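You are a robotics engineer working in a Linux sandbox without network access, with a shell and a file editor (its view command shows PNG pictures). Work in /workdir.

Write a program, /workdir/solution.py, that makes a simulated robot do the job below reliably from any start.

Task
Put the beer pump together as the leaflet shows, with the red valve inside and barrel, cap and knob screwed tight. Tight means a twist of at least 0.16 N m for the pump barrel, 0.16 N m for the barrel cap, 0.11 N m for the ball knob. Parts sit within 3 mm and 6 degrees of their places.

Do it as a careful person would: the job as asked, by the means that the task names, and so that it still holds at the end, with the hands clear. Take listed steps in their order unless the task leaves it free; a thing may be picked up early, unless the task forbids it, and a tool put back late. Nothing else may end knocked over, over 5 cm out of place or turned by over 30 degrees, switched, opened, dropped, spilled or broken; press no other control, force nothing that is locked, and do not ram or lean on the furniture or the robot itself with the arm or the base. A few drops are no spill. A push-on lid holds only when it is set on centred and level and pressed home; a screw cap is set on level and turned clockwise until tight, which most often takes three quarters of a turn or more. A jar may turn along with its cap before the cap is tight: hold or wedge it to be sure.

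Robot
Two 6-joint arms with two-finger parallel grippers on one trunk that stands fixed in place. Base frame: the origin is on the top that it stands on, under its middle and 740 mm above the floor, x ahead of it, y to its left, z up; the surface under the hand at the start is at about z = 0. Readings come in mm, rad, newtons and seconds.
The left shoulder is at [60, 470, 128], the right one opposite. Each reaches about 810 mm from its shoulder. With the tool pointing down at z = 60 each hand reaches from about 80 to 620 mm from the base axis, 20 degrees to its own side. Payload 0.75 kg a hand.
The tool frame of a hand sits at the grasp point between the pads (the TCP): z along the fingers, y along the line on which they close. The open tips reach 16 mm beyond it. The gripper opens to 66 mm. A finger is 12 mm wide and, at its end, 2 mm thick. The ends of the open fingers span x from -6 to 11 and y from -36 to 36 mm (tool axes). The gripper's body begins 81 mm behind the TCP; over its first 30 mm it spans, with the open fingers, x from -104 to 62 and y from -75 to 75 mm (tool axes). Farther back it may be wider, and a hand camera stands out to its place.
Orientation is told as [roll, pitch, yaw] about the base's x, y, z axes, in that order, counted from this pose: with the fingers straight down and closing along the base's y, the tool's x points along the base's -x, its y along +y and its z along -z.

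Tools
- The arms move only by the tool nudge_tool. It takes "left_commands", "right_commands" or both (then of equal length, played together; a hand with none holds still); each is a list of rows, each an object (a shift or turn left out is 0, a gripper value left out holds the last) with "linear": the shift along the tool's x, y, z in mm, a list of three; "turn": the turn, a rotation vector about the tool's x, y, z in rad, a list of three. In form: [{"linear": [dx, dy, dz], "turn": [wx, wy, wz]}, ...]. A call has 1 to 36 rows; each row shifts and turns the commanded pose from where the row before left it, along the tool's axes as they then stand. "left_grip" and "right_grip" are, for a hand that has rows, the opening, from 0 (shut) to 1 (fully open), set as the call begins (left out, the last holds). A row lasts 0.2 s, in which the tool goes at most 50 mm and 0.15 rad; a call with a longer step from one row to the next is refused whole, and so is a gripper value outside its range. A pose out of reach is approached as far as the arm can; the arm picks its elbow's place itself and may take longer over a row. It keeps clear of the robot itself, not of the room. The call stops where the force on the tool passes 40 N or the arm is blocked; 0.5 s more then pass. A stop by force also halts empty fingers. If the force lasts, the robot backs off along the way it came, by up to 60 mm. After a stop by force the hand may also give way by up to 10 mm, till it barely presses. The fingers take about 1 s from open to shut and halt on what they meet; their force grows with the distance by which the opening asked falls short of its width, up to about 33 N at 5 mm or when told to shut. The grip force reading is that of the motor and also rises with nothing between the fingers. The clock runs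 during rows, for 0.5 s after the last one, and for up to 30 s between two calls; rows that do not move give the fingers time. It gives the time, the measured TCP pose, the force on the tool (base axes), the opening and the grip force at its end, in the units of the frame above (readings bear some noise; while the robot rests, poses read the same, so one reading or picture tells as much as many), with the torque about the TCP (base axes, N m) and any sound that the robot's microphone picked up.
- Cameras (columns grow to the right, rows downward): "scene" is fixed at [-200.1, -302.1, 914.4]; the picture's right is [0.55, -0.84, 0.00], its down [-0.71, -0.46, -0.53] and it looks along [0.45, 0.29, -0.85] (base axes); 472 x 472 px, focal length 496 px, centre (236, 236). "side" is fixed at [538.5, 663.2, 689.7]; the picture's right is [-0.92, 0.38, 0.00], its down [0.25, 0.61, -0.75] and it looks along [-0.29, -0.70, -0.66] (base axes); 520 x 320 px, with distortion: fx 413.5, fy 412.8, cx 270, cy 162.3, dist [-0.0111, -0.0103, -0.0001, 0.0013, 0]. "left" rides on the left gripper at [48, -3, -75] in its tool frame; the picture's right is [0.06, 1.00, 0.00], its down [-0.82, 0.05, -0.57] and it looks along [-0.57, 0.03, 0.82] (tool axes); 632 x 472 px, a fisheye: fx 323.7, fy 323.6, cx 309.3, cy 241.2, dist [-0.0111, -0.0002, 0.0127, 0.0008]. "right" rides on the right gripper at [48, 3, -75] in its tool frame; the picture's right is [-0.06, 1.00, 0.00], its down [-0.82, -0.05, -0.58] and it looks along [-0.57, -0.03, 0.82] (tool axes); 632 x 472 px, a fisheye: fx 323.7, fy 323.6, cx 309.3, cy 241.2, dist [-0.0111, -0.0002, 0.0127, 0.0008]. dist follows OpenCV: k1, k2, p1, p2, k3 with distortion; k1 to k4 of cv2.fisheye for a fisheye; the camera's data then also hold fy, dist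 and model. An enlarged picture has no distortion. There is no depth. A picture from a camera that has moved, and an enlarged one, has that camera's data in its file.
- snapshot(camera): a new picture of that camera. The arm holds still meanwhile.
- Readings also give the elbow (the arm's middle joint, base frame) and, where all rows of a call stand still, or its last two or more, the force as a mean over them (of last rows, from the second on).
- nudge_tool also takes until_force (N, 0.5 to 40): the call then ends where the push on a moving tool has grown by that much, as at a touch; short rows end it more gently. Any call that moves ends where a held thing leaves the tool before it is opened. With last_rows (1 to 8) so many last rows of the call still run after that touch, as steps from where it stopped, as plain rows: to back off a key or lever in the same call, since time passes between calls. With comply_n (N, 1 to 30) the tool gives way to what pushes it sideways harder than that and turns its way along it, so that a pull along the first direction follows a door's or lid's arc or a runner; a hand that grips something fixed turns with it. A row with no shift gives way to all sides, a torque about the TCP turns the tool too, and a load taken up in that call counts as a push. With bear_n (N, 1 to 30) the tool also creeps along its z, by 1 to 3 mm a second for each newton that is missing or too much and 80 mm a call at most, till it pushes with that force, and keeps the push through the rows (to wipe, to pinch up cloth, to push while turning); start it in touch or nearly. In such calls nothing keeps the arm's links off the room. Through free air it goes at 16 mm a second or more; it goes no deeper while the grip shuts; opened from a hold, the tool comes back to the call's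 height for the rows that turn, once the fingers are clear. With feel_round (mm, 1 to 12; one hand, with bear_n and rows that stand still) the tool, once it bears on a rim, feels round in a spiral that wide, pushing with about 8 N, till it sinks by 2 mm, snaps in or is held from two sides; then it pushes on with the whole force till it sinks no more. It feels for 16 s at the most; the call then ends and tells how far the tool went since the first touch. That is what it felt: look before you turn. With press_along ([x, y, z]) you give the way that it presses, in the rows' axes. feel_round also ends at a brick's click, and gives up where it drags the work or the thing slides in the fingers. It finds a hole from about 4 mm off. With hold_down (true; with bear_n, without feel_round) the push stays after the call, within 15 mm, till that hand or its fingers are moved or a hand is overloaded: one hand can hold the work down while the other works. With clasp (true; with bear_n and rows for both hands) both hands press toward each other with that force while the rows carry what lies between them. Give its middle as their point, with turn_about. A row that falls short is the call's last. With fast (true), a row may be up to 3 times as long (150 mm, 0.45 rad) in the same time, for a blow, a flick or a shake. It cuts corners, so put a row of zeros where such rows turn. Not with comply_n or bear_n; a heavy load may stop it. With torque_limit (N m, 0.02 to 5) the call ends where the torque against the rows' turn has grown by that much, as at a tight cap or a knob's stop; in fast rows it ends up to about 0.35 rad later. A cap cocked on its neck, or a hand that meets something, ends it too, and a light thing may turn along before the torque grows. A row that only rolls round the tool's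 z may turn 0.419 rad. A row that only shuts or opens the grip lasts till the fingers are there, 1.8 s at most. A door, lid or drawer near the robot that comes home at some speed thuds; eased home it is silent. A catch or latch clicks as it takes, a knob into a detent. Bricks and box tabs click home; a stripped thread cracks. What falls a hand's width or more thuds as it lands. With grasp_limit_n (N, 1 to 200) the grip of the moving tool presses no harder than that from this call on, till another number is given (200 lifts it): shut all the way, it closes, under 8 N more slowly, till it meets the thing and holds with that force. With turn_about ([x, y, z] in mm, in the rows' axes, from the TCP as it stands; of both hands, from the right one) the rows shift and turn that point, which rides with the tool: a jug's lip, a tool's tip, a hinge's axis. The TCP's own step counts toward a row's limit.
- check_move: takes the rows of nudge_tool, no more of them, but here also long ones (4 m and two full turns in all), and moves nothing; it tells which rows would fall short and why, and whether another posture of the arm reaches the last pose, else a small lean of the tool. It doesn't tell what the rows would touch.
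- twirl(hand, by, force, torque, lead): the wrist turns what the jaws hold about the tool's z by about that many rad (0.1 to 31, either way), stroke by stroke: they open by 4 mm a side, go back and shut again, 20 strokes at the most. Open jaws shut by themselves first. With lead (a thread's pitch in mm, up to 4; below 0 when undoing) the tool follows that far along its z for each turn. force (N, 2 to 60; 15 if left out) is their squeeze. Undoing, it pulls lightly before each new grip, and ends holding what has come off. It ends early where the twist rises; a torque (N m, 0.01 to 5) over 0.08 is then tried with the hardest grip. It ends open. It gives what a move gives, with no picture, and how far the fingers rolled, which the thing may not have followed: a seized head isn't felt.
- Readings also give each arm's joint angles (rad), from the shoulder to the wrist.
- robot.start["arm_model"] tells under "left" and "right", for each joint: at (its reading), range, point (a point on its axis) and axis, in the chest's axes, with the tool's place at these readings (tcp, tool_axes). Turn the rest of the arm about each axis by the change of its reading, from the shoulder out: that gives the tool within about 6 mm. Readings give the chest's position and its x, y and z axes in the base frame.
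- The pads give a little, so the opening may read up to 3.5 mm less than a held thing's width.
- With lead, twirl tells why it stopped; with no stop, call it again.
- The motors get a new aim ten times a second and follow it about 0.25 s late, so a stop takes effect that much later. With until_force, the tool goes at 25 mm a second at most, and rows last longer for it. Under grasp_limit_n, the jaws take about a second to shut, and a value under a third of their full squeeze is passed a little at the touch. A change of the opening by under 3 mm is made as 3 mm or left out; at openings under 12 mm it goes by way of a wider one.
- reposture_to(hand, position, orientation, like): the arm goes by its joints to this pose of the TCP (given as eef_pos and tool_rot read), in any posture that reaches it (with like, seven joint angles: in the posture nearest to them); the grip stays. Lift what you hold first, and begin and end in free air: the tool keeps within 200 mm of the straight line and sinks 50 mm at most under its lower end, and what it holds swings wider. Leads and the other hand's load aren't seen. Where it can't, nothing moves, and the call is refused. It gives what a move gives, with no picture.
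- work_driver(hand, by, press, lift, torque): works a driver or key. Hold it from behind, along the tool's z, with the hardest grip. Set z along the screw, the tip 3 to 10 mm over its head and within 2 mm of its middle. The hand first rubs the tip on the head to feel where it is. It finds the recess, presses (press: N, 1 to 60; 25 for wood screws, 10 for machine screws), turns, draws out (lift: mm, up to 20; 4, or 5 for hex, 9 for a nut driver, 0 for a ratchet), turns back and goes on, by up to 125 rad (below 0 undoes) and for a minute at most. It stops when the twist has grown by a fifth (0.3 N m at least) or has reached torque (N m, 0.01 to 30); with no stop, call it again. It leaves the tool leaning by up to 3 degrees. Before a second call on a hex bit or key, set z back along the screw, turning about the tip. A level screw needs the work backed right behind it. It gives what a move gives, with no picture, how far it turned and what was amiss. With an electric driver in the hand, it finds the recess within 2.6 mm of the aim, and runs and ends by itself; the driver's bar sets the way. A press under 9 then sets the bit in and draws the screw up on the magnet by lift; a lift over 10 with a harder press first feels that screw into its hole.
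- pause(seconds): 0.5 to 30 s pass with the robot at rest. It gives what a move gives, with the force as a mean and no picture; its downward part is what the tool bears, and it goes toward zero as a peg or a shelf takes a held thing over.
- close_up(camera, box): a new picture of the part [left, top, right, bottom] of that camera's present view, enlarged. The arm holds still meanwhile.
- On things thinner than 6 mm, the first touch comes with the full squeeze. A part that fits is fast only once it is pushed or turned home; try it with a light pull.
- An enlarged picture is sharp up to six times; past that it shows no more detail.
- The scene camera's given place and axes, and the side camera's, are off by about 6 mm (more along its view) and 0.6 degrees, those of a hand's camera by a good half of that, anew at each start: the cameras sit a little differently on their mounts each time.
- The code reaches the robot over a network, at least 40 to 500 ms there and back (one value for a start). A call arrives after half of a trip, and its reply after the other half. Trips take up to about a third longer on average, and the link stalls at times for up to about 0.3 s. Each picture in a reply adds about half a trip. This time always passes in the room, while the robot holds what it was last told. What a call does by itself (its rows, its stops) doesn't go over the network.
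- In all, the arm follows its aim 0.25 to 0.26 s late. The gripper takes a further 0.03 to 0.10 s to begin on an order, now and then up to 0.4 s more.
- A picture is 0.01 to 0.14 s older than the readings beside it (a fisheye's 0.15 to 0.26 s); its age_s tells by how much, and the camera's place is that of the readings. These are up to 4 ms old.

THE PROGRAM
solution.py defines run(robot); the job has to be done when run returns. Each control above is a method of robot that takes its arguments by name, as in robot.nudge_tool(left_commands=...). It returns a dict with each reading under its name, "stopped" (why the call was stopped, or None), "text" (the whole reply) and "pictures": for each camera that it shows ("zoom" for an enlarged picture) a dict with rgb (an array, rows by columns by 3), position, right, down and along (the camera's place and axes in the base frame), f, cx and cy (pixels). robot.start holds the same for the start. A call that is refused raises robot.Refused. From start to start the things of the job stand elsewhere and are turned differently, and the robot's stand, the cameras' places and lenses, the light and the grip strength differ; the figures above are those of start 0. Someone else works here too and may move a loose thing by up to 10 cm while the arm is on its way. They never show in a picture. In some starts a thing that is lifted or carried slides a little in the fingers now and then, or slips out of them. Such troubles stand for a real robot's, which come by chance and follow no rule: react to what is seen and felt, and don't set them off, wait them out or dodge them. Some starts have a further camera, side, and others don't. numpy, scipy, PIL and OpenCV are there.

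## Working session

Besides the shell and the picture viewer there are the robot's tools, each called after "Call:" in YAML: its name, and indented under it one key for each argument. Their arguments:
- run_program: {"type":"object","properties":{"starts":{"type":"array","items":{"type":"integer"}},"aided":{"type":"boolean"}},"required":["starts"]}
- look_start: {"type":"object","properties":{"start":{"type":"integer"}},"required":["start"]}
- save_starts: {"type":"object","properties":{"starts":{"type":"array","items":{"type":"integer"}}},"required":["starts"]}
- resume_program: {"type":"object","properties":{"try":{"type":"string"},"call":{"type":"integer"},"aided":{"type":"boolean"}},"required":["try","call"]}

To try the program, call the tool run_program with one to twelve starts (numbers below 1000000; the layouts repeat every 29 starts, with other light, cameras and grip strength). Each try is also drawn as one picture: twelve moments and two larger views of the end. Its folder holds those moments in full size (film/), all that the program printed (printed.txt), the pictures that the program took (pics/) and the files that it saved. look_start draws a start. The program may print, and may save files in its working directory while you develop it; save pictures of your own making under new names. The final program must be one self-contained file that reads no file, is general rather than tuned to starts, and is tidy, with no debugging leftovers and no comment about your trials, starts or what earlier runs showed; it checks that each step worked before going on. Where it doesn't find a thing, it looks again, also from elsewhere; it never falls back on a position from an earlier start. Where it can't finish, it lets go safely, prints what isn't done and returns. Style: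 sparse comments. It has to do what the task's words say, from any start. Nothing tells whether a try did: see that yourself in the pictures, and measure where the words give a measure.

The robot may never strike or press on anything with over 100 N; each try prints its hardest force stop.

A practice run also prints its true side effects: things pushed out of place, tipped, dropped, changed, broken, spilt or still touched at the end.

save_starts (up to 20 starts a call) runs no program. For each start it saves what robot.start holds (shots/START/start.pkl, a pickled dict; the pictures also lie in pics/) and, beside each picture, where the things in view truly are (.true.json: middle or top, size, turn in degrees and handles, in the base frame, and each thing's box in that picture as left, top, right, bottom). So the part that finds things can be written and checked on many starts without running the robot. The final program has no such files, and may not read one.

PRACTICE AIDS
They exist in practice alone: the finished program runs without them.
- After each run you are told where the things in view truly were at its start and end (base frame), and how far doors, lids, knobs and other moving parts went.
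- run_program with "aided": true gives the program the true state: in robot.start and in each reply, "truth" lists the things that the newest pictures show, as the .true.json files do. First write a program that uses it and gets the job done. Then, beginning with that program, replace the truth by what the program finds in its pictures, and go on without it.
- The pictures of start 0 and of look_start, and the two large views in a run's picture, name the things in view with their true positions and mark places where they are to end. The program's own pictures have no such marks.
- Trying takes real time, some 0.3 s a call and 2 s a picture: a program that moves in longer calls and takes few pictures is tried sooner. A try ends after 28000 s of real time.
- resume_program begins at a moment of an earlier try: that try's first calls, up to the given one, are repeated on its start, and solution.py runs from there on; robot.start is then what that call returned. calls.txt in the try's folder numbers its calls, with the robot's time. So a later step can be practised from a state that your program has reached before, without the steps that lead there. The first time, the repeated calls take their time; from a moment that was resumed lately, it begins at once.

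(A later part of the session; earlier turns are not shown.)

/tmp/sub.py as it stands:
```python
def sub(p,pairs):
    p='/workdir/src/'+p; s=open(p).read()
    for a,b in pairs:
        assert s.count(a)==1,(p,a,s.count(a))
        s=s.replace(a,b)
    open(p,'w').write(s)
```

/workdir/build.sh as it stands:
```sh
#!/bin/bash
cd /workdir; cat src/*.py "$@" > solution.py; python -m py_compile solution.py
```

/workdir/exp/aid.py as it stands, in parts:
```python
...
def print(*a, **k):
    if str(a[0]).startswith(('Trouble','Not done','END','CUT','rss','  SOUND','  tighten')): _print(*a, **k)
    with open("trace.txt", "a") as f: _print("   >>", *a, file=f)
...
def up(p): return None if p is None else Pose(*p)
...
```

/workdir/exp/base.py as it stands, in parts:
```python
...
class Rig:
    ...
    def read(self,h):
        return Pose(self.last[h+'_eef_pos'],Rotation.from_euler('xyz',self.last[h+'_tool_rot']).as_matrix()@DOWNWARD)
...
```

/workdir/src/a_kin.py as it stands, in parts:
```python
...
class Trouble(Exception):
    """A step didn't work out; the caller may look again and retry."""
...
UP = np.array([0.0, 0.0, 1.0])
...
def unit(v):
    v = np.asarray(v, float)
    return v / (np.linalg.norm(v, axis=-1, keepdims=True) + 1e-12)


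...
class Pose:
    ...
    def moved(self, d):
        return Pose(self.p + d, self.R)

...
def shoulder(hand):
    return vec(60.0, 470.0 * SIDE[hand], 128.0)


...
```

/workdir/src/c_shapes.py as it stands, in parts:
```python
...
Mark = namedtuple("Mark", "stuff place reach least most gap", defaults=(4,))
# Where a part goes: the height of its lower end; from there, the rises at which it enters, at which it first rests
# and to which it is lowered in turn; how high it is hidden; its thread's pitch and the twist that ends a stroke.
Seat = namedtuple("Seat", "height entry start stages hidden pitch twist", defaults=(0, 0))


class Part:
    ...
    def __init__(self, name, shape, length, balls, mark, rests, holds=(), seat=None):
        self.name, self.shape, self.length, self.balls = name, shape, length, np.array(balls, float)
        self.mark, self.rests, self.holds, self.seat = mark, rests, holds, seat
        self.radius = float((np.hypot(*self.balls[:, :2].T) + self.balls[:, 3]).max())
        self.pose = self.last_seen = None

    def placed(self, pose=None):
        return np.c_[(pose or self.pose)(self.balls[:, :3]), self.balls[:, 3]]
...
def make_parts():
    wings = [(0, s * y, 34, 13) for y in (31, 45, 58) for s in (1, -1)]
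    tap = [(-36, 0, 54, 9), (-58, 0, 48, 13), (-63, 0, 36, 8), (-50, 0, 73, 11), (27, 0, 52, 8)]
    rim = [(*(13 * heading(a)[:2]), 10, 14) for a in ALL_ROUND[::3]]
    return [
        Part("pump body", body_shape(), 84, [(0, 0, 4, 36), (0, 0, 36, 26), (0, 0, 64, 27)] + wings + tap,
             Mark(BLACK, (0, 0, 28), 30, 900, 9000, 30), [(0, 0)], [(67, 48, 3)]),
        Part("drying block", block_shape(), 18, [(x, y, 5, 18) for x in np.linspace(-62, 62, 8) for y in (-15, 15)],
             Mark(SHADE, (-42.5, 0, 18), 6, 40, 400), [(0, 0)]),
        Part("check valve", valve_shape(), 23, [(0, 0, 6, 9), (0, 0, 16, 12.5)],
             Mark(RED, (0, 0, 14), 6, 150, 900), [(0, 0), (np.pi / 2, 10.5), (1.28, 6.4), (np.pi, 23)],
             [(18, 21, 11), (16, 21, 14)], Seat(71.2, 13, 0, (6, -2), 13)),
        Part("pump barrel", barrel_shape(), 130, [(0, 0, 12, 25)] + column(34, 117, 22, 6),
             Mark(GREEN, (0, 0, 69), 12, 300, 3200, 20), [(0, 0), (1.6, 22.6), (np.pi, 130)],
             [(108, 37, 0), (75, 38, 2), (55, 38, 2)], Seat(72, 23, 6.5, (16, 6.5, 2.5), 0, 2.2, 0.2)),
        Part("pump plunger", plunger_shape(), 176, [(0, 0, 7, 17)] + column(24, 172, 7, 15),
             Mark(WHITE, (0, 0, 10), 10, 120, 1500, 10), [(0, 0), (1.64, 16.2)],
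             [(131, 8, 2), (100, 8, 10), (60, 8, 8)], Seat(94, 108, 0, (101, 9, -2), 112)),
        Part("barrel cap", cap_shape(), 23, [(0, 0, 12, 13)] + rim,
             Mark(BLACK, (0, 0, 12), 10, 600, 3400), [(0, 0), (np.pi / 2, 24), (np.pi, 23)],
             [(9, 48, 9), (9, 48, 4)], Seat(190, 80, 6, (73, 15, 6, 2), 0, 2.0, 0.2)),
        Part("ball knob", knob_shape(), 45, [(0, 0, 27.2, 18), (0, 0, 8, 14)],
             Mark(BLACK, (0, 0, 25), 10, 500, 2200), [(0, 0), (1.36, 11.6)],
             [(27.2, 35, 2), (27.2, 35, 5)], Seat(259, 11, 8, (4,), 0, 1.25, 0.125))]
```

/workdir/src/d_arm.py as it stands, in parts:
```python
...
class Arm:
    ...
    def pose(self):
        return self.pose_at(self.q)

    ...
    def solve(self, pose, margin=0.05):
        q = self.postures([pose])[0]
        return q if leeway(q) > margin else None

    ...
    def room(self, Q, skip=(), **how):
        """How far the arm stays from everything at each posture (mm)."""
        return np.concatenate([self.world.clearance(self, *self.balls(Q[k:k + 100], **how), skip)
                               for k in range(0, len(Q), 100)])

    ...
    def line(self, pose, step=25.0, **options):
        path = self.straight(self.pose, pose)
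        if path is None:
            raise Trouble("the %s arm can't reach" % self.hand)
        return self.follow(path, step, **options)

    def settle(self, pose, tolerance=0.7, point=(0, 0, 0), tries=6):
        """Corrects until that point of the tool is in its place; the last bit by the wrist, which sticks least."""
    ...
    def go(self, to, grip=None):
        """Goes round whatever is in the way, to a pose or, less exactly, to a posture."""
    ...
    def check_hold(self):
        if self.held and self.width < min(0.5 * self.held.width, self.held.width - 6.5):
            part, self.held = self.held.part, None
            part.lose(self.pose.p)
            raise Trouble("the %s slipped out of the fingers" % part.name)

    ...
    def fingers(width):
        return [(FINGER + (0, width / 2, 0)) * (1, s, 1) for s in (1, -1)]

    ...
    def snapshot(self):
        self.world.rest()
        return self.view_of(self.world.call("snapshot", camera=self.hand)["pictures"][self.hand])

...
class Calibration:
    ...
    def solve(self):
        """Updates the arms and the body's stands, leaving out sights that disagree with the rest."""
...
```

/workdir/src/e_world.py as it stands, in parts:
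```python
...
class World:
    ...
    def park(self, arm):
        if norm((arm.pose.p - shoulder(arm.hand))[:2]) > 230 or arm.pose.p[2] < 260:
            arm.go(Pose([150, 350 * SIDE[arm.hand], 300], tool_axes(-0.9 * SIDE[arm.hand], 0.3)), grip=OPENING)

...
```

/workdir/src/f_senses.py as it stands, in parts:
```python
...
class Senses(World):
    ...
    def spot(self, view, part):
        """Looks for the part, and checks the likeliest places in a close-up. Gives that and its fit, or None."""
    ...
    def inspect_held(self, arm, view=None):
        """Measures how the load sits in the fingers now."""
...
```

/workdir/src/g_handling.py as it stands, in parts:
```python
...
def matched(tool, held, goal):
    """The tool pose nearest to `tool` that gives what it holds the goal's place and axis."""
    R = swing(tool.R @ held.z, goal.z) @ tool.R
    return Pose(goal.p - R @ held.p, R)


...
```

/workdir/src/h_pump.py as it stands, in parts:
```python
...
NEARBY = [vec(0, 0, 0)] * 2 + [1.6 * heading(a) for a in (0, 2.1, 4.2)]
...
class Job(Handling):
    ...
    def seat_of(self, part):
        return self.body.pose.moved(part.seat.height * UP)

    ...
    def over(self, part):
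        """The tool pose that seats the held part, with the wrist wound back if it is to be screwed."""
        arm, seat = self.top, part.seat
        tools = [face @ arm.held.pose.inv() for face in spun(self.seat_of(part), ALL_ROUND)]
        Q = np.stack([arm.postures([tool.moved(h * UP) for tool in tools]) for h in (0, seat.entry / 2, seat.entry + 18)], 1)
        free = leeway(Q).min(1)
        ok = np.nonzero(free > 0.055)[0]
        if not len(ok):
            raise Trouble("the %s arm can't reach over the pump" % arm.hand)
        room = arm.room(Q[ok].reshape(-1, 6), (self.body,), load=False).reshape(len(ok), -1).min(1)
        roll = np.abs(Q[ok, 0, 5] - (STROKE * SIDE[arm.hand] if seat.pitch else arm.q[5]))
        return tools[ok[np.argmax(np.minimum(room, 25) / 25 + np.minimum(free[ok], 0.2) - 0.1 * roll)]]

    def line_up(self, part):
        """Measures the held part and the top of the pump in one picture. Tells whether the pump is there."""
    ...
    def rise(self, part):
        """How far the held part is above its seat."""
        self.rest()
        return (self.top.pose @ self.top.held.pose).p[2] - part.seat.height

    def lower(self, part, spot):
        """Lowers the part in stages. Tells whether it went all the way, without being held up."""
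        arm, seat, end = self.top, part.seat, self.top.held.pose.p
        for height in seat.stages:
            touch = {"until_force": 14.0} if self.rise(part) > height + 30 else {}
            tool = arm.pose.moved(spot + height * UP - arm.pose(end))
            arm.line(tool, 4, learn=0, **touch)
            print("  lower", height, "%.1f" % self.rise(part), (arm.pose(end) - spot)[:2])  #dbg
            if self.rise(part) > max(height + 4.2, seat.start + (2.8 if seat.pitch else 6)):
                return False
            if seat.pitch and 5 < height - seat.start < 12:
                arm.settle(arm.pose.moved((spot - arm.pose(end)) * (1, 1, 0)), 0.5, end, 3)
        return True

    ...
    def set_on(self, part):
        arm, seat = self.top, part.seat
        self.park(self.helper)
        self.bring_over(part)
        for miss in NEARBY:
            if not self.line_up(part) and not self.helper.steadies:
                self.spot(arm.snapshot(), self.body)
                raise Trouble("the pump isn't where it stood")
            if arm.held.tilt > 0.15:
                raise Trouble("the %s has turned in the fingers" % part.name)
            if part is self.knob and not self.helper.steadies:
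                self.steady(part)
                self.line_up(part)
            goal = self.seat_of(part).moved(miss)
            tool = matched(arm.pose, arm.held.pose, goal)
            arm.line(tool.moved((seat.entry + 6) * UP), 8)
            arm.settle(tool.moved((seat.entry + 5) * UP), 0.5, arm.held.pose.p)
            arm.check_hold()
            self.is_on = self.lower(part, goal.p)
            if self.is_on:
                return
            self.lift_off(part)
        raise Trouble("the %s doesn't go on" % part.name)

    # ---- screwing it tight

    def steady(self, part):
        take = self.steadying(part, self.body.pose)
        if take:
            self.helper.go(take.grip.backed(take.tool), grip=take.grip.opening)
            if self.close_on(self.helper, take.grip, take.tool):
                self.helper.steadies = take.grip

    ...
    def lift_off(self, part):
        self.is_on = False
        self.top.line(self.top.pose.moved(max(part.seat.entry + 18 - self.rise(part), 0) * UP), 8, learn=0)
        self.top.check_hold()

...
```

```bash
cd /workdir && ls runs | tail -30; for s in 17 23 28; do echo == $s; awk '/== ck cap call/,/== ck cap_on/' runs/039_start$s/trace.txt | grep -n -B7 -A6 'lower 15' | cut -c1-170 | head -48; done
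```

```text
032_start3
032_start4
032_start5
032_start6
032_start7
032_start8
033_start13
033_start14
034_start13
035_start13
036_start13
037_start13
038_start13
039_start15
039_start17
039_start19
039_start21
039_start22
039_start23
039_start24
039_start25
039_start26
039_start27
039_start28
040_start24
041_start24
042_start24
043_start27
044_start27
045_start24
== 17
65-393 nudge left=3 t=889.6 | l p [229.6 118.9 293.9] z [-0.2 -0.2] F [ 2.5 -4.3  2.8] tw 0.01 q6 2.77 w 47.2
66-394 pause seconds=0.7 t=891.1 | l p [229.6 119.1 293.8] z [-0.2 -0.2] F [ 2.2 -4.5  2.5] tw 0.01 q6 2.77 w 47.2
67-395 nudge left=5 t=892.9 | l p [230.1 118.8 281.2] z [-0.2 -0.1] F [ 1.7 -4.5  2.9] tw 0.02 q6 2.77 w 47.2
68-396 pause seconds=0.7 t=894.4 | l p [230.1 119.  281.1] z [-0.2 -0.1] F [ 2.5 -4.6  2.4] tw -0.03 q6 2.77 w 47.2
69-   >>   lower 73 73.3 [ 0.66 -0.28]
70-397 nudge until_force=14.0 left=16 t=898.5 | l p [229.6 118.7 223.6] z [-0.1 -0.4] F [ 2.6 -6.   1.5] tw 0.03 q6 2.77 w 47.2
71-398 pause seconds=0.7 t=900.0 | l p [229.5 118.8 223.5] z [-0.1 -0.4] F [ 2.4 -4.5  1.6] tw 0.07 q6 2.77 w 47.2
72:   >>   lower 15 15.7 [ 0.12 -0.54]
73-399 nudge left=1 t=901.0 | l p [228.9 120.6 223.4] z [-0.4 -0. ] F [ 0.5 -0.4 -1.6] tw 0.01 q6 2.77 w 47.2
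74-400 pause seconds=0.7 t=902.5 | l p [228.8 120.6 223.6] z [-0.4 -0.1] F [ 0.6 -0.5 -0.8] tw 0.07 q6 2.77 w 47.2
75-401 nudge left=1 t=903.5 | l p [229.2 118.4 223.8] z [-0.2 -0.6] F [ 1.4 -1.6 -0.5] tw 0.04 q6 2.77 w 47.2
76-402 pause seconds=0.7 t=905.0 | l p [229.2 118.5 223.9] z [-0.1 -0.7] F [ 0.4 -0.9 -0.3] tw -0.02 q6 2.77 w 47.2
77-403 nudge left=1 t=906.0 | l p [229.2 118.5 223.9] z [-0.1 -0.7] F [ 1.2 -2.2  1. ] tw 0.02 q6 2.77 w 47.2
78-404 pause seconds=0.7 t=907.5 | l p [229.2 118.4 224. ] z [-0.1 -0.7] F [ 0.8 -1.9  0.2] tw 0.01 q6 2.77 w 47.2
--
93-416 nudge left=1 t=926.8 | l p [229.1 119.8 293. ] z [ 0.5 -3.9] F [ 1.2 -3.8  2.4] tw -0.03 q6 2.78 w 47.2
94-417 pause seconds=0.7 t=928.3 | l p [229.1 120.  293. ] z [ 0.5 -3.9] F [ 1.7 -4.1  2. ] tw 0.00 q6 2.78 w 47.2
95-418 nudge left=5 t=930.2 | l p [229.8 120.7 280.1] z [ 0.5 -3.8] F [ 2.9 -5.4  2.7] tw 0.02 q6 2.78 w 47.2
96-419 pause seconds=0.7 t=931.7 | l p [229.8 120.8 280.1] z [ 0.5 -3.8] F [ 2.3 -4.4  2.2] tw 0.06 q6 2.78 w 47.2
97-   >>   lower 73 72.7 [0.48 0.54]
98-420 nudge until_force=14.0 left=16 t=935.7 | l p [229.3 119.9 222.8] z [ 0.5 -3.7] F [ 1.7 -4.   2.1] tw 0.01 q6 2.77 w 47.2
99-421 pause seconds=0.7 t=937.2 | l p [229.2 120.  222.8] z [ 0.5 -3.7] F [ 2.3 -3.7  1.5] tw -0.02 q6 2.77 w 47.2
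100:   >>   lower 15 15.5 [-0.13 -0.22]
101-422 nudge left=4 t=938.9 | l p [229.2 120.  219.6] z [ 0.7 -4.1] F [ 1.8 -1.9  6.1] tw 0.05 q6 2.77 w 47.2
102-423 pause seconds=0.7 t=940.4 | l p [229.4 120.2 219.3] z [ 0.8 -4.1] F [ 1.6 -2.   4.8] tw 0.08 q6 2.77 w 47.2
103-   >>   lower 6 11.9 [ 0.14 -0.1 ]
104-424 nudge left=12 t=943.6 | l p [228.7 121.  305.1] z [ 0.5 -4. ] F [-1.2  3.5 -3.3] tw -0.01 q6 2.79 w 47.2
105-425 pause seconds=0.7 t=945.1 | l p [228.7 120.9 305.3] z [ 0.5 -4. ] F [-2.   4.1 -3.6] tw -0.03 q6 2.79 w 47.2
106-426 close camera=left box=[198, 84, 411, 304] t=None pic 56
--
111-429 nudge left=1 t=951.5 | l p [230.7 120.7 293.2] z [ 0.1 -4. ] F [ 2.6 -3.1  1.3] tw 0.00 q6 2.78 w 47.2
112-430 pause seconds=0.7 t=953.0 | l p [230.7 120.8 293.3] z [ 0.2 -4.1] F [ 1.7 -3.3  1.4] tw -0.03 q6 2.78 w 47.2
113-431 nudge left=5 t=954.8 | l p [231.3 119.7 281.5] z [ 0.2 -4.2] F [ 1.5 -4.8  2.8] tw 0.05 q6 2.78 w 47.2
114-432 pause seconds=0.7 t=956.3 | l p [231.4 120.  281.4] z [ 0.2 -4.1] F [ 1.9 -4.7  2.5] tw 0.06 q6 2.78 w 47.2
115-   >>   lower 73 74.1 [ 0.52 -0.3 ]
116-433 nudge until_force=14.0 left=16 t=960.4 | l p [231.7 119.5 222.8] z [ 0.3 -4.3] F [ 2.7 -4.4  1.4] tw 0.00 q6 2.77 w 47.2
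117-434 pause seconds=0.7 t=961.9 | l p [231.5 119.6 222.8] z [ 0.3 -4.3] F [ 2.2 -4.   1.3] tw 0.02 q6 2.77 w 47.2
118:   >>   lower 15 15.6 [ 0.71 -0.77]
119-435 nudge left=1 t=962.9 | l p [230.7 121.  222.8] z [ 0.  -3.8] F [ 1.6 -2.  -0.3] tw -0.07 q6 2.77 w 47.2
120-436 pause seconds=0.7 t=964.4 | l p [230.6 121.  222.9] z [ 0.  -3.8] F [ 1.6 -2.  -0.2] tw -0.02 q6 2.77 w 47.2
121-437 nudge left=1 t=965.4 | l p [230.6 120.  223.2] z [ 0.1 -4.1] F [ 0.6 -1.5  0.5] tw -0.03 q6 2.77 w 47.2
122-438 pause seconds=0.7 t=966.9 | l p [230.6 119.9 223.3] z [ 0.1 -4.2] F [ 1.2 -1.3 -0.3] tw 0.04 q6 2.77 w 47.2
123-439 nudge left=4 t=968.5 | l p [231.4 117.9 219.5] z [ 0.3 -5.1] F [ 0.6 -2.1  6.9] tw 0.07 q6 2.77 w 47.2
124-440 pause seconds=0.7 t=970.0 | l p [231.5 117.9 219.4] z [ 0.3 -5.1] F [ 0.5 -2.6  6.4] tw 0.01 q6 2.77 w 47.2
--
141-454 nudge left=1 t=991.5 | l p [228.6 121.6 294. ] z [ 1.  -6.7] F [ 2.4 -4.3  2.8] tw -0.00 q6 2.79 w 47.2
142-455 pause seconds=0.7 t=993.0 | l p [228.5 121.7 293.9] z [ 1.  -6.7] F [ 2.3 -4.2  2.4] tw 0.02 q6 2.79 w 47.2
143-456 nudge left=5 t=994.9 | l p [228.1 121.9 281. ] z [ 0.9 -6.7] F [ 2.3 -3.4  1.8] tw -0.01 q6 2.79 w 47.2
== 23
85-472 nudge left=1 t=893.1 | l p [191.   84.2 293.8] z [-0.2 -0.1] F [0.8 0.  1. ] tw 0.05 q6 2.68 w 45.4
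86-473 pause seconds=0.7 t=894.4 | l p [190.9  84.3 293.6] z [-0.2 -0.1] F [ 0.2 -0.5  1. ] tw 0.07 q6 2.68 w 45.4
87-474 nudge left=5 t=896.0 | l p [190.8  82.9 280.2] z [ 0.  -0.3] F [ 1.4 -5.7  4.3] tw 0.07 q6 2.68 w 45.4
88-475 pause seconds=0.7 t=897.3 | l p [190.7  83.  280.2] z [ 0.  -0.3] F [ 1.9 -6.3  2.8] tw 0.03 q6 2.68 w 45.4
89-   >>   lower 73 73.5 [-0.1  -0.69]
90-476 nudge until_force=14.0 left=16 t=901.1 | l p [190.5  82.6 221.6] z [ 0.  -0.3] F [ 2.2 -5.4  1.7] tw 0.07 q6 2.68 w 45.4
91-477 pause seconds=0.7 t=902.4 | l p [190.5  82.6 221.6] z [ 0.  -0.3] F [ 1.8 -4.8  1.3] tw 0.08 q6 2.68 w 45.4
92:   >>   lower 15 14.9 [-0.35 -1.13]
93-478 nudge left=1 t=903.2 | l p [190.8  84.4 221.3] z [0.1 0.3] F [ 1.7 -2.4  0.1] tw 0.08 q6 2.68 w 45.4
94-479 pause seconds=0.7 t=904.5 | l p [190.7  84.6 221.4] z [0.1 0.3] F [ 0.8 -2.6 -0.1] tw 0.06 q6 2.68 w 45.4
95-480 nudge left=1 t=905.3 | l p [190.6  83.9 221.3] z [0.1 0.1] F [ 0.2  0.  -0.7] tw -0.03 q6 2.68 w 45.4
96-481 pause seconds=0.7 t=906.6 | l p [190.6  83.8 221.5] z [0.1 0.1] F [ 0.  -0.4 -0.6] tw 0.01 q6 2.68 w 45.4
97-482 nudge left=4 t=908.0 | l p [190.9  82.3 218.2] z [ 0.2 -0.4] F [ 0.6 -3.1  5.1] tw -0.01 q6 2.68 w 45.4
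98-483 pause seconds=0.7 t=909.3 | l p [190.9  82.4 218. ] z [ 0.2 -0.5] F [ 1.  -2.6  5.8] tw 0.05 q6 2.68 w 45.4
--
107-489 nudge left=1 t=919.1 | l p [190.8  83.4 292.8] z [0.2 1.9] F [-1.1  2.5 -1.1] tw -0.07 q6 2.68 w 45.4
108-490 pause seconds=0.7 t=920.4 | l p [190.9  83.4 292.1] z [0.2 2. ] F [-0.2  2.3 -1.1] tw -0.06 q6 2.68 w 45.4
109-491 nudge left=4 t=921.9 | l p [190.7  80.8 280.3] z [0.1 1.8] F [ 2.7 -6.1  3.2] tw -0.04 q6 2.68 w 45.4
110-492 pause seconds=0.7 t=923.1 | l p [190.5  81.  280.3] z [0.1 1.8] F [ 2.2 -6.2  2.9] tw -0.05 q6 2.68 w 45.4
111-   >>   lower 73 71.7 [-0.4  -2.07]
112-493 nudge until_force=14.0 left=16 t=927.0 | l p [192.6  82.2 223.4] z [0.3 1.6] F [ 1.2 -5.1  1.7] tw 0.03 q6 2.68 w 45.4
113-494 pause seconds=0.7 t=928.2 | l p [192.6  82.4 223.4] z [0.3 1.6] F [ 1.4 -5.8  1.7] tw 0.04 q6 2.68 w 45.4
114:   >>   lower 15 14.8 [ 1.71 -0.75]
115-495 nudge left=1 t=929.0 | l p [192.2  82.2 222.6] z [0.2 1.6] F [ 1.7 -5.7  1.2] tw -0.05 q6 2.68 w 45.4
116-496 pause seconds=0.7 t=930.3 | l p [192.2  82.4 222.6] z [0.2 1.6] F [ 1.9 -5.6  1.4] tw -0.07 q6 2.68 w 45.4
117-497 nudge left=1 t=931.1 | l p [189.5  84.9 222.7] z [-0.7  2.2] F [ 0.4  0.7 -1.9] tw -0.03 q6 2.68 w 45.4
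118-498 pause seconds=0.7 t=932.4 | l p [189.6  85.  222.9] z [-0.7  2.2] F [-0.2  0.2 -1.5] tw -0.04 q6 2.68 w 45.4
119-499 nudge left=1 t=933.2 | l p [190.6  82.9 222.9] z [-0.4  1.5] F [-0.7 -0.7  0.1] tw -0.06 q6 2.68 w 45.4
120-500 pause seconds=0.7 t=934.5 | l p [190.7  82.9 223.1] z [-0.3  1.5] F [ 0.3 -1.3 -0.5] tw -0.02 q6 2.68 w 45.4
== 28
48-498 nudge right=1 t=1031.4 | r p [ 225.5 -153.8  290.2] z [ 0.3 -0.1] F [3.1 3.8 1.2] tw 0.04 q6 -2.68 w 46.4
49-499 pause seconds=0.7 t=1032.7 | r p [ 225.4 -153.9  290.2] z [ 0.3 -0.1] F [2.2 2.9 1.4] tw 0.03 q6 -2.68 w 46.4
50-500 nudge right=5 t=1034.4 | r p [ 225.6 -153.3  278.7] z [ 0.4 -0.1] F [2.1 3.1 2.1] tw 0.02 q6 -2.68 w 46.4
51-501 pause seconds=0.7 t=1035.8 | r p [ 225.6 -153.2  278.7] z [0.5 0. ] F [2.  3.3 1.9] tw 0.06 q6 -2.68 w 46.4
52-   >>   lower 73 74.5 [0.29 0.94]
53-502 nudge until_force=14.0 right=16 t=1039.7 | r p [ 225.4 -152.9  219.1] z [0.6 0.2] F [2.2 3.9 1.4] tw 0.06 q6 -2.68 w 46.4
54-503 pause seconds=0.7 t=1041.0 | r p [ 225.4 -153.   219. ] z [0.6 0.2] F [1.7 3.9 1.3] tw 0.01 q6 -2.68 w 46.4
55:   >>   lower 15 14.8 [0.13 1.21]
56-504 nudge right=1 t=1041.9 | r p [ 225.1 -154.6  218.9] z [ 0.5 -0.2] F [ 1.   1.2 -0.8] tw 0.04 q6 -2.68 w 46.4
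57-505 pause seconds=0.7 t=1043.2 | r p [ 225.1 -154.8  219. ] z [ 0.5 -0.2] F [ 0.6  1.5 -0.5] tw 0.07 q6 -2.68 w 46.3
58-506 nudge right=1 t=1044.1 | r p [ 225.3 -154.4  219.1] z [ 0.6 -0.2] F [1.2 2.  0. ] tw 0.09 q6 -2.68 w 46.3
59-507 pause seconds=0.7 t=1045.4 | r p [ 225.3 -154.4  219.1] z [ 0.6 -0.2] F [1.3 1.8 0.3] tw 0.04 q6 -2.68 w 46.3
60-508 nudge right=4 t=1046.9 | r p [ 226.8 -153.   213.3] z [0.8 0.4] F [0.5 0.4 9.4] tw 0.08 q6 -2.67 w 46.3
61-509 pause seconds=0.7 t=1048.2 | r p [ 226.8 -153.   213.3] z [0.8 0.4] F [ 0.  -0.4  9.9] tw 0.05 q6 -2.67 w 46.3
--
83-527 nudge right=1 t=1073.1 | r p [ 222.4 -157.5  289.7] z [2.  1.1] F [1.9 3.8 2.2] tw 0.04 q6 -2.67 w 46.2
84-528 pause seconds=0.7 t=1074.4 | r p [ 222.3 -157.5  289.8] z [2.  1.3] F [1.9 2.6 1.6] tw 0.05 q6 -2.67 w 46.2
85-529 nudge right=5 t=1076.1 | r p [ 221.2 -159.4  277.5] z [2.  1.3] F [2.5 2.2 2.1] tw 0.03 q6 -2.67 w 46.2
86-530 pause seconds=0.7 t=1077.4 | r p [ 221.1 -159.5  277.5] z [2.  1.3] F [1.6 2.9 1.4] tw 0.07 q6 -2.67 w 46.2
87-   >>   lower 73 73.8 [-0.6  -0.97]
88-531 nudge until_force=14.0 right=16 t=1081.5 | r p [ 221.  -157.7  219. ] z [1.9 1.4] F [0.7 1.6 3.7] tw 0.02 q6 -2.66 w 46.2
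89-532 pause seconds=0.7 t=1082.9 | r p [ 221.2 -157.9  218.6] z [2.1 1.4] F [0.6 0.5 2.7] tw 0.04 q6 -2.66 w 46.2
90:   >>   lower 15 14.9 [-0.48  0.6 ]
91-533 nudge right=1 t=1083.7 | r p [ 221.4 -158.   218.4] z [2.1 1.3] F [0.9 2.  1.9] tw 0.02 q6 -2.66 w 46.2
92-534 pause seconds=0.7 t=1085.1 | r p [ 221.6 -158.1  218.2] z [2.1 1.3] F [1.9 2.3 3.3] tw 0.01 q6 -2.66 w 46.2
93-535 nudge right=4 t=1086.6 | r p [ 223.  -157.5  213.2] z [2.5 1.5] F [1.4 2.1 9.6] tw -0.04 q6 -2.66 w 46.2
94-536 pause seconds=0.7 t=1087.9 | r p [ 223.1 -157.5  213.2] z [2.5 1.5] F [0.9 1.7 9.2] tw -0.03 q6 -2.66 w 46.1
95-   >>   lower 6 9.5 [1.49 0.98]
96-537 nudge right=3 t=1089.2 | r p [ 223.2 -158.3  213.3] z [3.3 2.7] F [2.5 4.2 7.9] tw 0.02 q6 -2.65 w 46.1
--
104-542 nudge right=3 t=1098.7 | r p [ 220.7 -161.2  288.2] z [2.9 1.5] F [0.1 1.5 0.9] tw -0.04 q6 -2.65 w 46.1
105-543 pause seconds=0.7 t=1100.1 | r p [ 220.7 -161.3  288.1] z [2.9 1.5] F [0.5 1.5 1.3] tw 0.01 q6 -2.65 w 46.1
106-544 nudge right=4 t=1101.5 | r p [ 220.1 -162.9  279.1] z [2.9 1.5] F [2.5 4.3 2.1] tw 0.01 q6 -2.65 w 46.1
107-545 pause seconds=0.7 t=1102.9 | r p [ 220.1 -163.1  279. ] z [2.9 1.5] F [2.1 3.9 2.2] tw 0.05 q6 -2.65 w 46.1
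108-   >>   lower 73 75.1 [-0.58 -1.64]
109-546 nudge until_force=14.0 right=17 t=1105.3 | r p [ 219.6 -163.8  273.7] z [4.2 4.3] F [-0.2 -1.3  1.1] tw 0.01 q6 -2.65 w 45.9 STOP stopped in row 8 (right hand): t
110-547 pause seconds=0.7 t=1106.6 | r p [ 219.6 -163.9  273.9] z [4.2 4.3] F [-0.6 -0.6  0.4] tw -0.01 q6 -2.65 w 45.9
111:   >>   lower 15 70.2 [-0.81 -1.74]
112-548 nudge right=5 t=1108.3 | r p [ 219.3 -164.4  300.2] z [4.  3.8] F [-1.8 -3.1 -2.6] tw -0.06 q6 -2.66 w 45.9
113-549 pause seconds=0.7 t=1109.6 | r p [ 219.3 -164.3  300.4] z [4.  3.8] F [-1.9 -3.4 -2.7] tw -0.09 q6 -2.66 w 45.9
114-550 close camera=right box=[204, 98, 405, 316] t=None pic 69
115-   >> held barrel cap ['0.78', '0.52', '0.79', '0.79', '0.20', '0.23', '0.21', '0.83', '0.55', '0.73', '0.42'] [ 0.15 -0.02 -0.21] [-0.05  0.01 -0.  ]
116-   >> line up 0.73 0.69 [-0.04 -0.13  0.28]
117-551 nudge right=4 t=1113.2 | r p [ 217.9 -159.6  288.9] z [ 0.6 -0.7] F [-1.4 -2.4 -2.8] tw -0.05 q6 -2.66 w 45.9
--
119-553 nudge right=1 t=1115.4 | r p [ 218.7 -159.9  288.5] z [ 0.8 -0.9] F [-1.4 -3.5 -2.1] tw -0.03 q6 -2.66 w 45.9
120-554 pause seconds=0.7 t=1116.7 | r p [ 218.9 -159.9  288.6] z [ 0.8 -0.9] F [-2.  -2.6 -2.4] tw -0.01 q6 -2.66 w 45.9
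121-555 nudge right=4 t=1118.2 | r p [ 219.6 -158.7  277. ] z [ 0.8 -0.8] F [1.7 4.4 2.6] tw 0.02 q6 -2.66 w 45.9
```

```bash
cd /workdir && for d in runs/032_* runs/033_* runs/039_*; do printf "%s " $(basename $d); awk '/== ck (valve|barrel|plunger|cap|knob) call/{p=$4} /line up/{n[p]++} END{printf "valve %d barrel %d plunger %d cap %d knob %d\n", n["valve"],n["barrel"],n["plunger"],n["cap"],n["knob"]}' $d/trace.txt; done; for d in runs/039_*; do echo $(basename $d) $(awk '/== ck cap call/,/== ck cap_on/' $d/trace.txt | grep '  lower' | head -4 | sed 's/.*lower//' | tr '\n' '|'); done; cat exp/e22.py
```

```text
032_start1 valve 1 barrel 1 plunger 1 cap 4 knob 1
032_start10 valve 1 barrel 1 plunger 1 cap 1 knob 4
032_start11 valve 1 barrel 1 plunger 2 cap 1 knob 1
032_start12 valve 3 barrel 1 plunger 1 cap 2 knob 1
032_start18 valve 1 barrel 1 plunger 1 cap 2 knob 1
032_start2 valve 1 barrel 1 plunger 1 cap 6 knob 0
032_start3 valve 1 barrel 1 plunger 1 cap 1 knob 1
032_start4 valve 1 barrel 1 plunger 1 cap 1 knob 1
032_start5 valve 0 barrel 0 plunger 0 cap 0 knob 0
032_start6 valve 0 barrel 0 plunger 0 cap 0 knob 0
032_start7 valve 1 barrel 1 plunger 1 cap 1 knob 3
032_start8 valve 1 barrel 1 plunger 1 cap 1 knob 1
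033_start13 valve 1 barrel 1 plunger 1 cap 1 knob 2
033_start14 valve 1 barrel 1 plunger 1 cap 2 knob 2
039_start15 valve 1 barrel 2 plunger 1 cap 1 knob 2
039_start17 valve 1 barrel 1 plunger 1 cap 6 knob 2
039_start19 valve 1 barrel 1 plunger 1 cap 1 knob 2
039_start21 valve 1 barrel 2 plunger 1 cap 1 knob 2
039_start22 valve 1 barrel 1 plunger 1 cap 1 knob 3
039_start23 valve 1 barrel 1 plunger 1 cap 2 knob 3
039_start24 valve 1 barrel 1 plunger 1 cap 1 knob 2
039_start25 valve 1 barrel 1 plunger 1 cap 1 knob 2
039_start26 valve 1 barrel 1 plunger 1 cap 1 knob 2
039_start27 valve 1 barrel 1 plunger 1 cap 1 knob 2
039_start28 valve 1 barrel 4 plunger 1 cap 7 knob 4
039_start15 73 73.0 [-0.21 0.17]| 15 15.3 [-0.46 -0.83]| 6 6.9 [-0.02 0.33]| 2 6.9 [ 0.22 -0.17]|
039_start17 73 73.3 [ 0.66 -0.28]| 15 15.7 [ 0.12 -0.54]| 6 11.9 [ 0.62 -2.31]| 73 72.7 [0.48 0.54]|
039_start19 73 73.2 [ 0.1 -0.49]| 15 15.6 [-0.09 -0.43]| 6 9.1 [-0.23 0.24]| 2 6.5 [-0.01 -0.08]|
039_start21 73 72.9 [-0.21 0.76]| 15 14.9 [0.82 1.14]| 6 6.6 [ 0.93 -0.14]| 2 6.4 [ 0.33 -0.21]|
039_start22 73 71.6 [ 1.49 -0.3 ]| 15 14.1 [ 1.02 -0.06]| 6 6.3 [ 0.06 -0.55]| 2 6.2 [-0.06 -0.57]|
039_start23 73 73.5 [-0.1 -0.69]| 15 14.9 [-0.35 -1.13]| 6 11.3 [ 0.09 -1.36]| 73 71.7 [-0.4 -2.07]|
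039_start24 73 72.2 [-0.77 0.94]| 15 14.9 [-1.02 0.86]| 6 6.4 [-0.77 0.23]| 2 6.1 [-0.13 -0.18]|
039_start25 73 73.5 [-0.42 0.65]| 15 14.9 [-0.7 0.52]| 6 6.4 [-0.1 0.57]| 2 6.2 [ 0.34 -0.27]|
039_start26 73 72.1 [0.33 1.77]| 15 15.2 [-1.1 1.76]| 6 6.2 [-0.21 0.26]| 2 6.1 [-0.27 -0.01]|
039_start27 73 71.6 [-0.14 -0.75]| 15 13.7 [-0.09 -0.09]| 6 7.1 [ 0.11 -0.16]| 2 6.8 [ 0.25 -0.78]|
039_start28 73 74.5 [0.29 0.94]| 15 14.8 [0.13 1.21]| 6 9.1 [1.57 1.3 ]| 2 9.1 [1.51 0.84]|
def yaws(w):
    r = w.call("snapshot", camera="scene"); T = r.get("truth") or []
    T = T["things"] if isinstance(T, dict) else T
    d = {t["name"].split()[-1]: t["yaw"] for t in T if t["name"] in ("ball knob", "pump plunger", "beer pump body")}
    k = [t["centre"] for t in T if t["name"] == "ball knob"]
    return "rel %.0f pl %.0f" % ((d["knob"] - d["plunger"]) % 360, d["plunger"]), d.get("body"), k
def series(w, tag, n, step=0.025):
    a = w.top; t = []; F = []
    for k in range(n):
        a.roll(step, abs(step)); t.append(a.twist); F.append(w.last[a.hand + "_ft_force"][2])
    _print(tag, "%.3f" % np.mean(t[2:]), "Fz %.0f" % np.mean(F), "z %.1f w %.1f" % (a.pose.p[2], a.width), *yaws(w))
def run(robot):
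    w = load(robot, "/workdir/runs/%s/ck_knob_on.pkl" % TRY); a, h = w.top, w.helper
    a.resync(); _print(yaws(w))
    a.held.pose = Pose(a.pose.inv()(w.body.pose.at(259)) * (0, 0, 1), a.held.pose.R)
    w.regrip(w.knob, -0.5); a.press(7); a.roll(3, 0.08); series(w, "7", 10, 0.05)
    w.regrip(w.knob, -0.5)
    for push in (16, 24, 30, 30):
        a.press(push); series(w, push, 12, 0.05)
    a.press(30); a.roll(1.0, 0.1); _print("cont %.2f" % a.twist, a.pose.p[2], *yaws(w))
    w.regrip(w.knob, -0.5, 29, 24); a.press(12); a.press(30); series(w, "shoulder", 10, 0.05)
    a.press(0); a.grip(57); a.roll(0.05, 0.025); series(w, "air", 16)
TRY = "039_start27"
```

```bash
cd /workdir && cp -r src old/src_046 && cat /tmp/sub.py && python - <<'E'
import sys; sys.path.insert(0,'/tmp')
from sub import sub
sub('c_shapes.py',[
('''# Where a part goes: the height of its lower end; from there, the rises at which it enters, at which it first rests
# and to which it is lowered in turn; how high it is hidden; its thread's pitch and the twist that ends a stroke.
Seat = namedtuple("Seat", "height entry start stages hidden pitch twist", defaults=(0, 0))
''','''# Where a part goes: the height of its lower end, the rise from there at which it first rests, and how high it is
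# hidden; for each tight fit on the way, the rise at which it enters and those to which it is then lowered in turn;
# its thread's pitch, and the twist that ends a stroke.
Seat = namedtuple("Seat", "height start hidden fits pitch twist", defaults=(0, 0))
'''),
('Seat(71.2, 13, 0, (6, -2), 13)','Seat(71.2, 0, 13, [(13, 6, -2)])'),
('Seat(72, 23, 6.5, (16, 6.5, 2.5), 0, 2.2, 0.2)','Seat(72, 6.5, 0, [(23, 16, 6.5, 2.5)], 2.2, 0.2)'),
('Seat(94, 108, 0, (101, 9, -2), 112)','Seat(94, 0, 112, [(108, 101, 9, -2)])'),
('Seat(190, 80, 6, (73, 15, 6, 2), 0, 2.0, 0.2)','Seat(190, 6, 0, [(80, 73, 30), (12, 6, 2)], 2.0, 0.2)'),
('Seat(259, 11, 8, (4,), 0, 1.25, 0.125)','Seat(259, 8, 0, [(11, 4)], 1.25, 0.125)'),
('''        self.pose = self.last_seen = None

    def placed''','''        self.hover = seat and seat.fits[0][0] + HOVER
        self.pose = self.last_seen = None

    def placed'''),
('''Seat = namedtuple("Seat", "height start hidden fits pitch twist", defaults=(0, 0))
''','''Seat = namedtuple("Seat", "height start hidden fits pitch twist", defaults=(0, 0))
HOVER = 18
'''),
])
s=open('src/h_pump.py').read()
a=s.index('    def lower(self, part, spot):'); b=s.index('    # ---- screwing it tight')
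s=s[:a]+'''    def lower(self, part, spot, entry, *stages):
        """Lowers the part in stages, making up for the hand's drift. Tells whether it wasn't held up."""
        arm, seat, end = self.top, part.seat, self.top.held.pose.p
        tool = arm.pose.moved(spot - arm.pose(end))
        for height in (entry + 9, entry + 4) + stages:
            touch = {"until_force": 14.0} if self.rise(part) > height + 30 else {}
            arm.line(tool.moved(height * UP), 4, learn=0, **touch)
            print("  lower", height, "%.1f" % self.rise(part), (arm.pose(end) - spot)[:2])  #dbg
            if self.rise(part) > max(height + 4.2, seat.start + (2.8 if seat.pitch else 6)):
                return False
            if height > (seat.start + 5 if seat.pitch else entry):
                tool = tool.moved(0.8 * (spot - arm.pose(end)) * (1, 1, 0))
        return True

    def bring_over(self, part):
        """A long part first stops beside the pump, to be seen if it has slid down in the fingers."""
        arm, height = self.top, part.hover * UP
        above = self.over(part).moved(height)
        beside = arm.solve(above.moved(70 * unit((shoulder(arm.hand) - above.p) * (1, 1, 0))))
        if part.length > 100 and beside is not None and arm.room([beside])[0] > 15:
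            arm.go(beside)
            self.inspect_held(arm)
        arm.go(self.over(part).moved(height))

    def enter(self, part, entry, *stages):
        """Lines the part up over a tight fit and lowers it through; tries nearby if it is held up."""
        arm = self.top
        for miss in NEARBY:
            if not self.line_up(part) and not self.helper.steadies and entry + HOVER == part.hover:
                self.spot(arm.snapshot(), self.body)
                raise Trouble("the pump isn't where it stood")
            if arm.held.tilt > 0.15:
                break
            if part is self.knob and not self.helper.steadies:
                self.steady(part)
                self.line_up(part)
            goal = self.seat_of(part).moved(miss)
            tool = matched(arm.pose, arm.held.pose, goal)
            arm.line(tool.moved((entry + 15) * UP), 8)
            arm.settle(tool.moved((entry + 14) * UP), 0.5, arm.held.pose.p)
            arm.check_hold()
            if self.lower(part, goal.p, entry, *stages):
                return
            self.lift(part, entry + HOVER)
        self.lift(part, part.hover)
        raise Trouble("the %s doesn't go on" % part.name)

    def lift(self, part, rise):
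        self.top.line(self.top.pose.moved(max(rise - self.rise(part), 0) * UP), 8, learn=0)
        self.top.check_hold()

    def set_on(self, part):
        self.park(self.helper)
        self.bring_over(part)
        for rises in part.seat.fits:
            self.enter(part, *rises)
        self.is_on = True

'''+s[b:]
open('src/h_pump.py','w').write(s)
sub('h_pump.py',[
('for h in (0, seat.entry / 2, seat.entry + 18)], 1)','for h in (0, part.hover / 2, part.hover)], 1)'),
('''            self.lift_off(part)

    def lift_off(self, part):
        self.is_on = False
        self.top.line(self.top.pose.moved(max(part.seat.entry + 18 - self.rise(part), 0) * UP), 8, learn=0)
        self.top.check_hold()
''','''            self.is_on = False
            self.lift(part, part.hover)
'''),
])
E
grep -n "entry\|lift_off\|stages" src/*.py | cut -c1-140; grep '== ck' runs/039_start{17,28}/trace.txt; cat exp/e19.py | head -20
```

```text
def sub(p,pairs):
    p='/workdir/src/'+p; s=open(p).read()
    for a,b in pairs:
        assert s.count(a)==1,(p,a,s.count(a))
        s=s.replace(a,b)
    open(p,'w').write(s)
src/b_fit.py:56:            front = np.minimum(front, entry(ConvexHull(corners).equations, self.at.p, rays))
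src/b_fit.py:81:def entry(faces, eye, rays):
src/f_senses.py:71:        return votes @ np.isfinite(entry(faces, (eyes - place * (1, 1, 0)) @ R, rays @ R))
src/g_handling.py:65:        stages = (lambda t: t, lambda t: grip.backed(t, 0.5), grip.backed, lambda t: t.moved(lift * UP))
src/g_handling.py:66:        Q = np.stack([arm.postures([stage(tools[i]) for i in keep]) for stage in stages], 1)
src/h_pump.py:192:    def lower(self, part, spot, entry, *stages):
src/h_pump.py:193:        """Lowers the part in stages, making up for the hand's drift. Tells whether it wasn't held up."""
src/h_pump.py:196:        for height in (entry + 9, entry + 4) + stages:
src/h_pump.py:202:            if height > (seat.start + 5 if seat.pitch else entry):
src/h_pump.py:216:    def enter(self, part, entry, *stages):
src/h_pump.py:220:            if not self.line_up(part) and not self.helper.steadies and entry + HOVER == part.hover:
src/h_pump.py:230:            arm.line(tool.moved((entry + 15) * UP), 8)
src/h_pump.py:231:            arm.settle(tool.moved((entry + 14) * UP), 0.5, arm.held.pose.p)
src/h_pump.py:233:            if self.lower(part, goal.p, entry, *stages):
src/h_pump.py:235:            self.lift(part, entry + HOVER)
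runs/039_start17/trace.txt:   >> == ck stand call 65 pics 27 cpu 124
runs/039_start17/trace.txt:   >> == ck valve call 114 pics 37 cpu 148
runs/039_start17/trace.txt:   >> == ck barrel call 155 pics 40 cpu 152
runs/039_start17/trace.txt:   >> == ck barrel_on call 221 pics 45 cpu 169
runs/039_start17/trace.txt:   >> == ck plunger call 304 pics 46 cpu 173
runs/039_start17/trace.txt:   >> == ck cap call 346 pics 50 cpu 179
runs/039_start17/trace.txt:   >> == ck cap call 502 pics 63 cpu 211
runs/039_start17/trace.txt:   >> == ck cap_on call 536 pics 65 cpu 216
runs/039_start17/trace.txt:   >> == ck knob call 623 pics 66 cpu 220
runs/039_start17/trace.txt:   >> == ck knob_on call 692 pics 71 cpu 235
runs/039_start28/trace.txt:   >> == ck stand call 67 pics 29 cpu 153
runs/039_start28/trace.txt:   >> == ck valve call 123 pics 39 cpu 183
runs/039_start28/trace.txt:   >> == ck barrel call 180 pics 44 cpu 197
runs/039_start28/trace.txt:   >> == ck barrel_on call 291 pics 52 cpu 221
runs/039_start28/trace.txt:   >> == ck plunger call 393 pics 53 cpu 224
runs/039_start28/trace.txt:   >> == ck cap call 463 pics 59 cpu 242
runs/039_start28/trace.txt:   >> == ck cap call 610 pics 75 cpu 285
runs/039_start28/trace.txt:   >> == ck cap call 653 pics 82 cpu 301
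runs/039_start28/trace.txt:   >> == ck cap_on call 682 pics 84 cpu 304
runs/039_start28/trace.txt:   >> == ck knob call 753 pics 85 cpu 307
runs/039_start28/trace.txt:   >> == ck knob_on call 868 pics 94 cpu 341
def yaws(w):
    r = w.call("snapshot", camera="scene"); T = r.get("truth") or []
    T = T["things"] if isinstance(T, dict) else T
    return {t["name"].split()[-1]: (t["yaw"], t["centre"][2]) for t in T if t["name"] in ("ball knob", "pump plunger", "beer pump body")}
def run(robot):
    w = load(robot, "/workdir/runs/033_start13/ck_knob_on.pkl"); a, h = w.top, w.helper
    a.resync(); _print(yaws(w))
    a.held.pose = Pose(a.pose.inv()(w.body.pose.at(259)) * (0, 0, 1), a.held.pose.R)
    _print(w.tighten_knob(-0.5), a.pose.p, yaws(w))
    _print("again", w.twist_on(27, .25, 12), a.pose.p, yaws(w))
    a.grip(0)
    _print("shut", w.twist_on(27, .25, 12), a.pose.p, yaws(w))
    _print("32", w.twist_on(32, .25, 12), a.pose.p, yaws(w))
    w.ease_off(); w.knob.pose = w.seat_of(w.knob); w.release(); _print(w.measure(w.knob), yaws(w))
```

```bash
cd /workdir && ./build.sh exp/aid.py
```

```text
(no output)
```

Call:
run_program:
  starts: [17,28,23]

```text
start 17: the program ran to its end; ended at 1718 s after 832 calls; force stops 0; side effects: none; picture: runs/046_start17/film.png
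truly, at the start (base frame, mm): check valve middle [256.0, 377.0, 12.0], turned -143.0 degrees; pump plunger middle [456.0, 155.0, 88.0], turned 66.0 degrees; pump barrel middle [379.0, -308.0, 21.0], turned -35.0 degrees; barrel cap middle [438.0, -66.0, 12.0], turned 23.0 degrees; ball knob middle [136.0, -293.0, 17.0], turned -161.0 degrees; beer pump body middle [293.0, 50.0, 42.0], turned -90.0 degrees; drying block middle [315.0, 295.0, 9.0], turned -90.0 degrees; leaflet middle [611.0, 89.0, 133.0], turned -93.0 degrees
truly, at the end (base frame, mm): check valve middle [205.0, 128.0, 83.0], turned 169.0 degrees; pump plunger middle [205.0, 128.0, 182.0], turned -46.0 degrees; pump barrel middle [205.0, 128.0, 137.0], turned -67.0 degrees; barrel cap middle [205.0, 128.0, 202.0], turned -141.0 degrees; ball knob middle [205.0, 128.0, 282.0], turned -55.0 degrees; drying block middle [315.0, 295.0, 9.0], turned -90.0 degrees; beer pump body middle [189.0, 122.0, 42.0], turned -70.0 degrees
  STOP 171 stopped in row 5 (right hand): the held thing left the tool; the commanded pose is now the
Trouble: the pump barrel slipped out of the fingers.
  tighten 7.0 [0.35 0.32 0.43] Fz 5.5 grip 22.5 w 36.4
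  tighten 7.0 [0.36 0.11 0.42] Fz 4.6 grip 20.4 w 45.7
  tighten 33 [0.18 0.21 0.19 0.21 0.22 0.21 0.19 0.14 0.19 0.2  0.22 0.21 0.24 0.24 0.23 0.18] Fz 31.0 grip 23.1 w 29.2
END calls 832 pics 70 cpu 245
rss 189

start 28: the program ran to its end; ended at 1403 s after 785 calls; force stops 0; side effects: kp barrel is still touched; picture: runs/046_start28/film.png
truly, at the start (base frame, mm): check valve middle [250.0, 342.0, 12.0], turned 70.0 degrees; pump plunger middle [295.0, 252.0, 88.0], turned 23.0 degrees; pump barrel middle [263.0, 61.0, 21.0], turned 172.0 degrees; barrel cap middle [310.0, -384.0, 12.0], turned 36.0 degrees; ball knob middle [436.0, -263.0, 17.0], turned 135.0 degrees; leaflet middle [528.0, 23.0, 133.0], turned -83.0 degrees; drying block middle [215.0, 195.0, 9.0], turned -90.0 degrees; beer pump body middle [193.0, -50.0, 42.0], turned -90.0 degrees
truly, at the end (base frame, mm): check valve middle [195.0, -215.0, 83.0], turned 1.0 degrees; pump plunger middle [295.0, 252.0, 88.0], turned 23.0 degrees; pump barrel middle [195.0, -213.0, 173.0], turned -34.0 degrees; barrel cap middle [310.0, -384.0, 12.0], turned 36.0 degrees; ball knob middle [436.0, -263.0, 17.0], turned 135.0 degrees; beer pump body middle [179.0, -210.0, 42.0], turned -110.0 degrees; drying block middle [215.0, 195.0, 9.0], turned -90.0 degrees; leaflet middle [528.0, 23.0, 133.0], turned -83.0 degrees
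Trouble: the pump barrel doesn't go on.
Trouble: the pump barrel doesn't go on.
Trouble: the pump barrel doesn't go on.
Trouble: the pump barrel doesn't go on.
END calls 785 pics 90 cpu 302
CUT
rss 186

start 23: the program ran to its end; ended at 1414 s after 778 calls; force stops 0; side effects: none; picture: runs/046_start23/film.png
truly, at the start (base frame, mm): check valve middle [292.0, 313.0, 12.0], turned -162.0 degrees; pump plunger middle [122.0, 180.0, 88.0], turned -71.0 degrees; pump barrel middle [473.0, -276.0, 21.0], turned 96.0 degrees; barrel cap middle [158.0, -192.0, 12.0], turned 128.0 degrees; ball knob middle [275.0, -207.0, 17.0], turned 87.0 degrees; beer pump body middle [293.0, -50.0, 42.0], turned -90.0 degrees; leaflet middle [540.0, 40.0, 133.0], turned -94.0 degrees; drying block middle [315.0, 195.0, 9.0], turned -90.0 degrees
truly, at the end (base frame, mm): check valve middle [187.0, 78.0, 83.0], turned 150.0 degrees; pump plunger middle [187.0, 78.0, 182.0], turned -159.0 degrees; pump barrel middle [187.0, 78.0, 137.0], turned 97.0 degrees; barrel cap middle [187.0, 78.0, 202.0], turned -170.0 degrees; ball knob middle [187.0, 78.0, 282.0], turned 67.0 degrees; drying block middle [315.0, 195.0, 9.0], turned -90.0 degrees; beer pump body middle [170.0, 74.0, 42.0], turned -76.0 degrees
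  tighten 7.0 [0.37 0.35 0.35 0.35 0.37 0.67] Fz 6.8 grip 33.0 w 36.4
  tighten 7.0 [0.1  0.29 0.32 0.36 0.36 0.34 0.38 0.38 0.64] Fz 3.6 grip 32.0 w 46.4
  tighten 33 [0.21 0.2  0.2  0.25 0.25 0.24 0.23 0.23 0.24 0.25 0.29 0.23 0.26 0.24 0.29 0.2 ] Fz 26.5 grip 29.6 w 25.2
  STOP 765 stopped in row 3 (left hand): the held thing left the tool; the commanded pose is now the 
END calls 778 pics 64 cpu 214
rss 182
```

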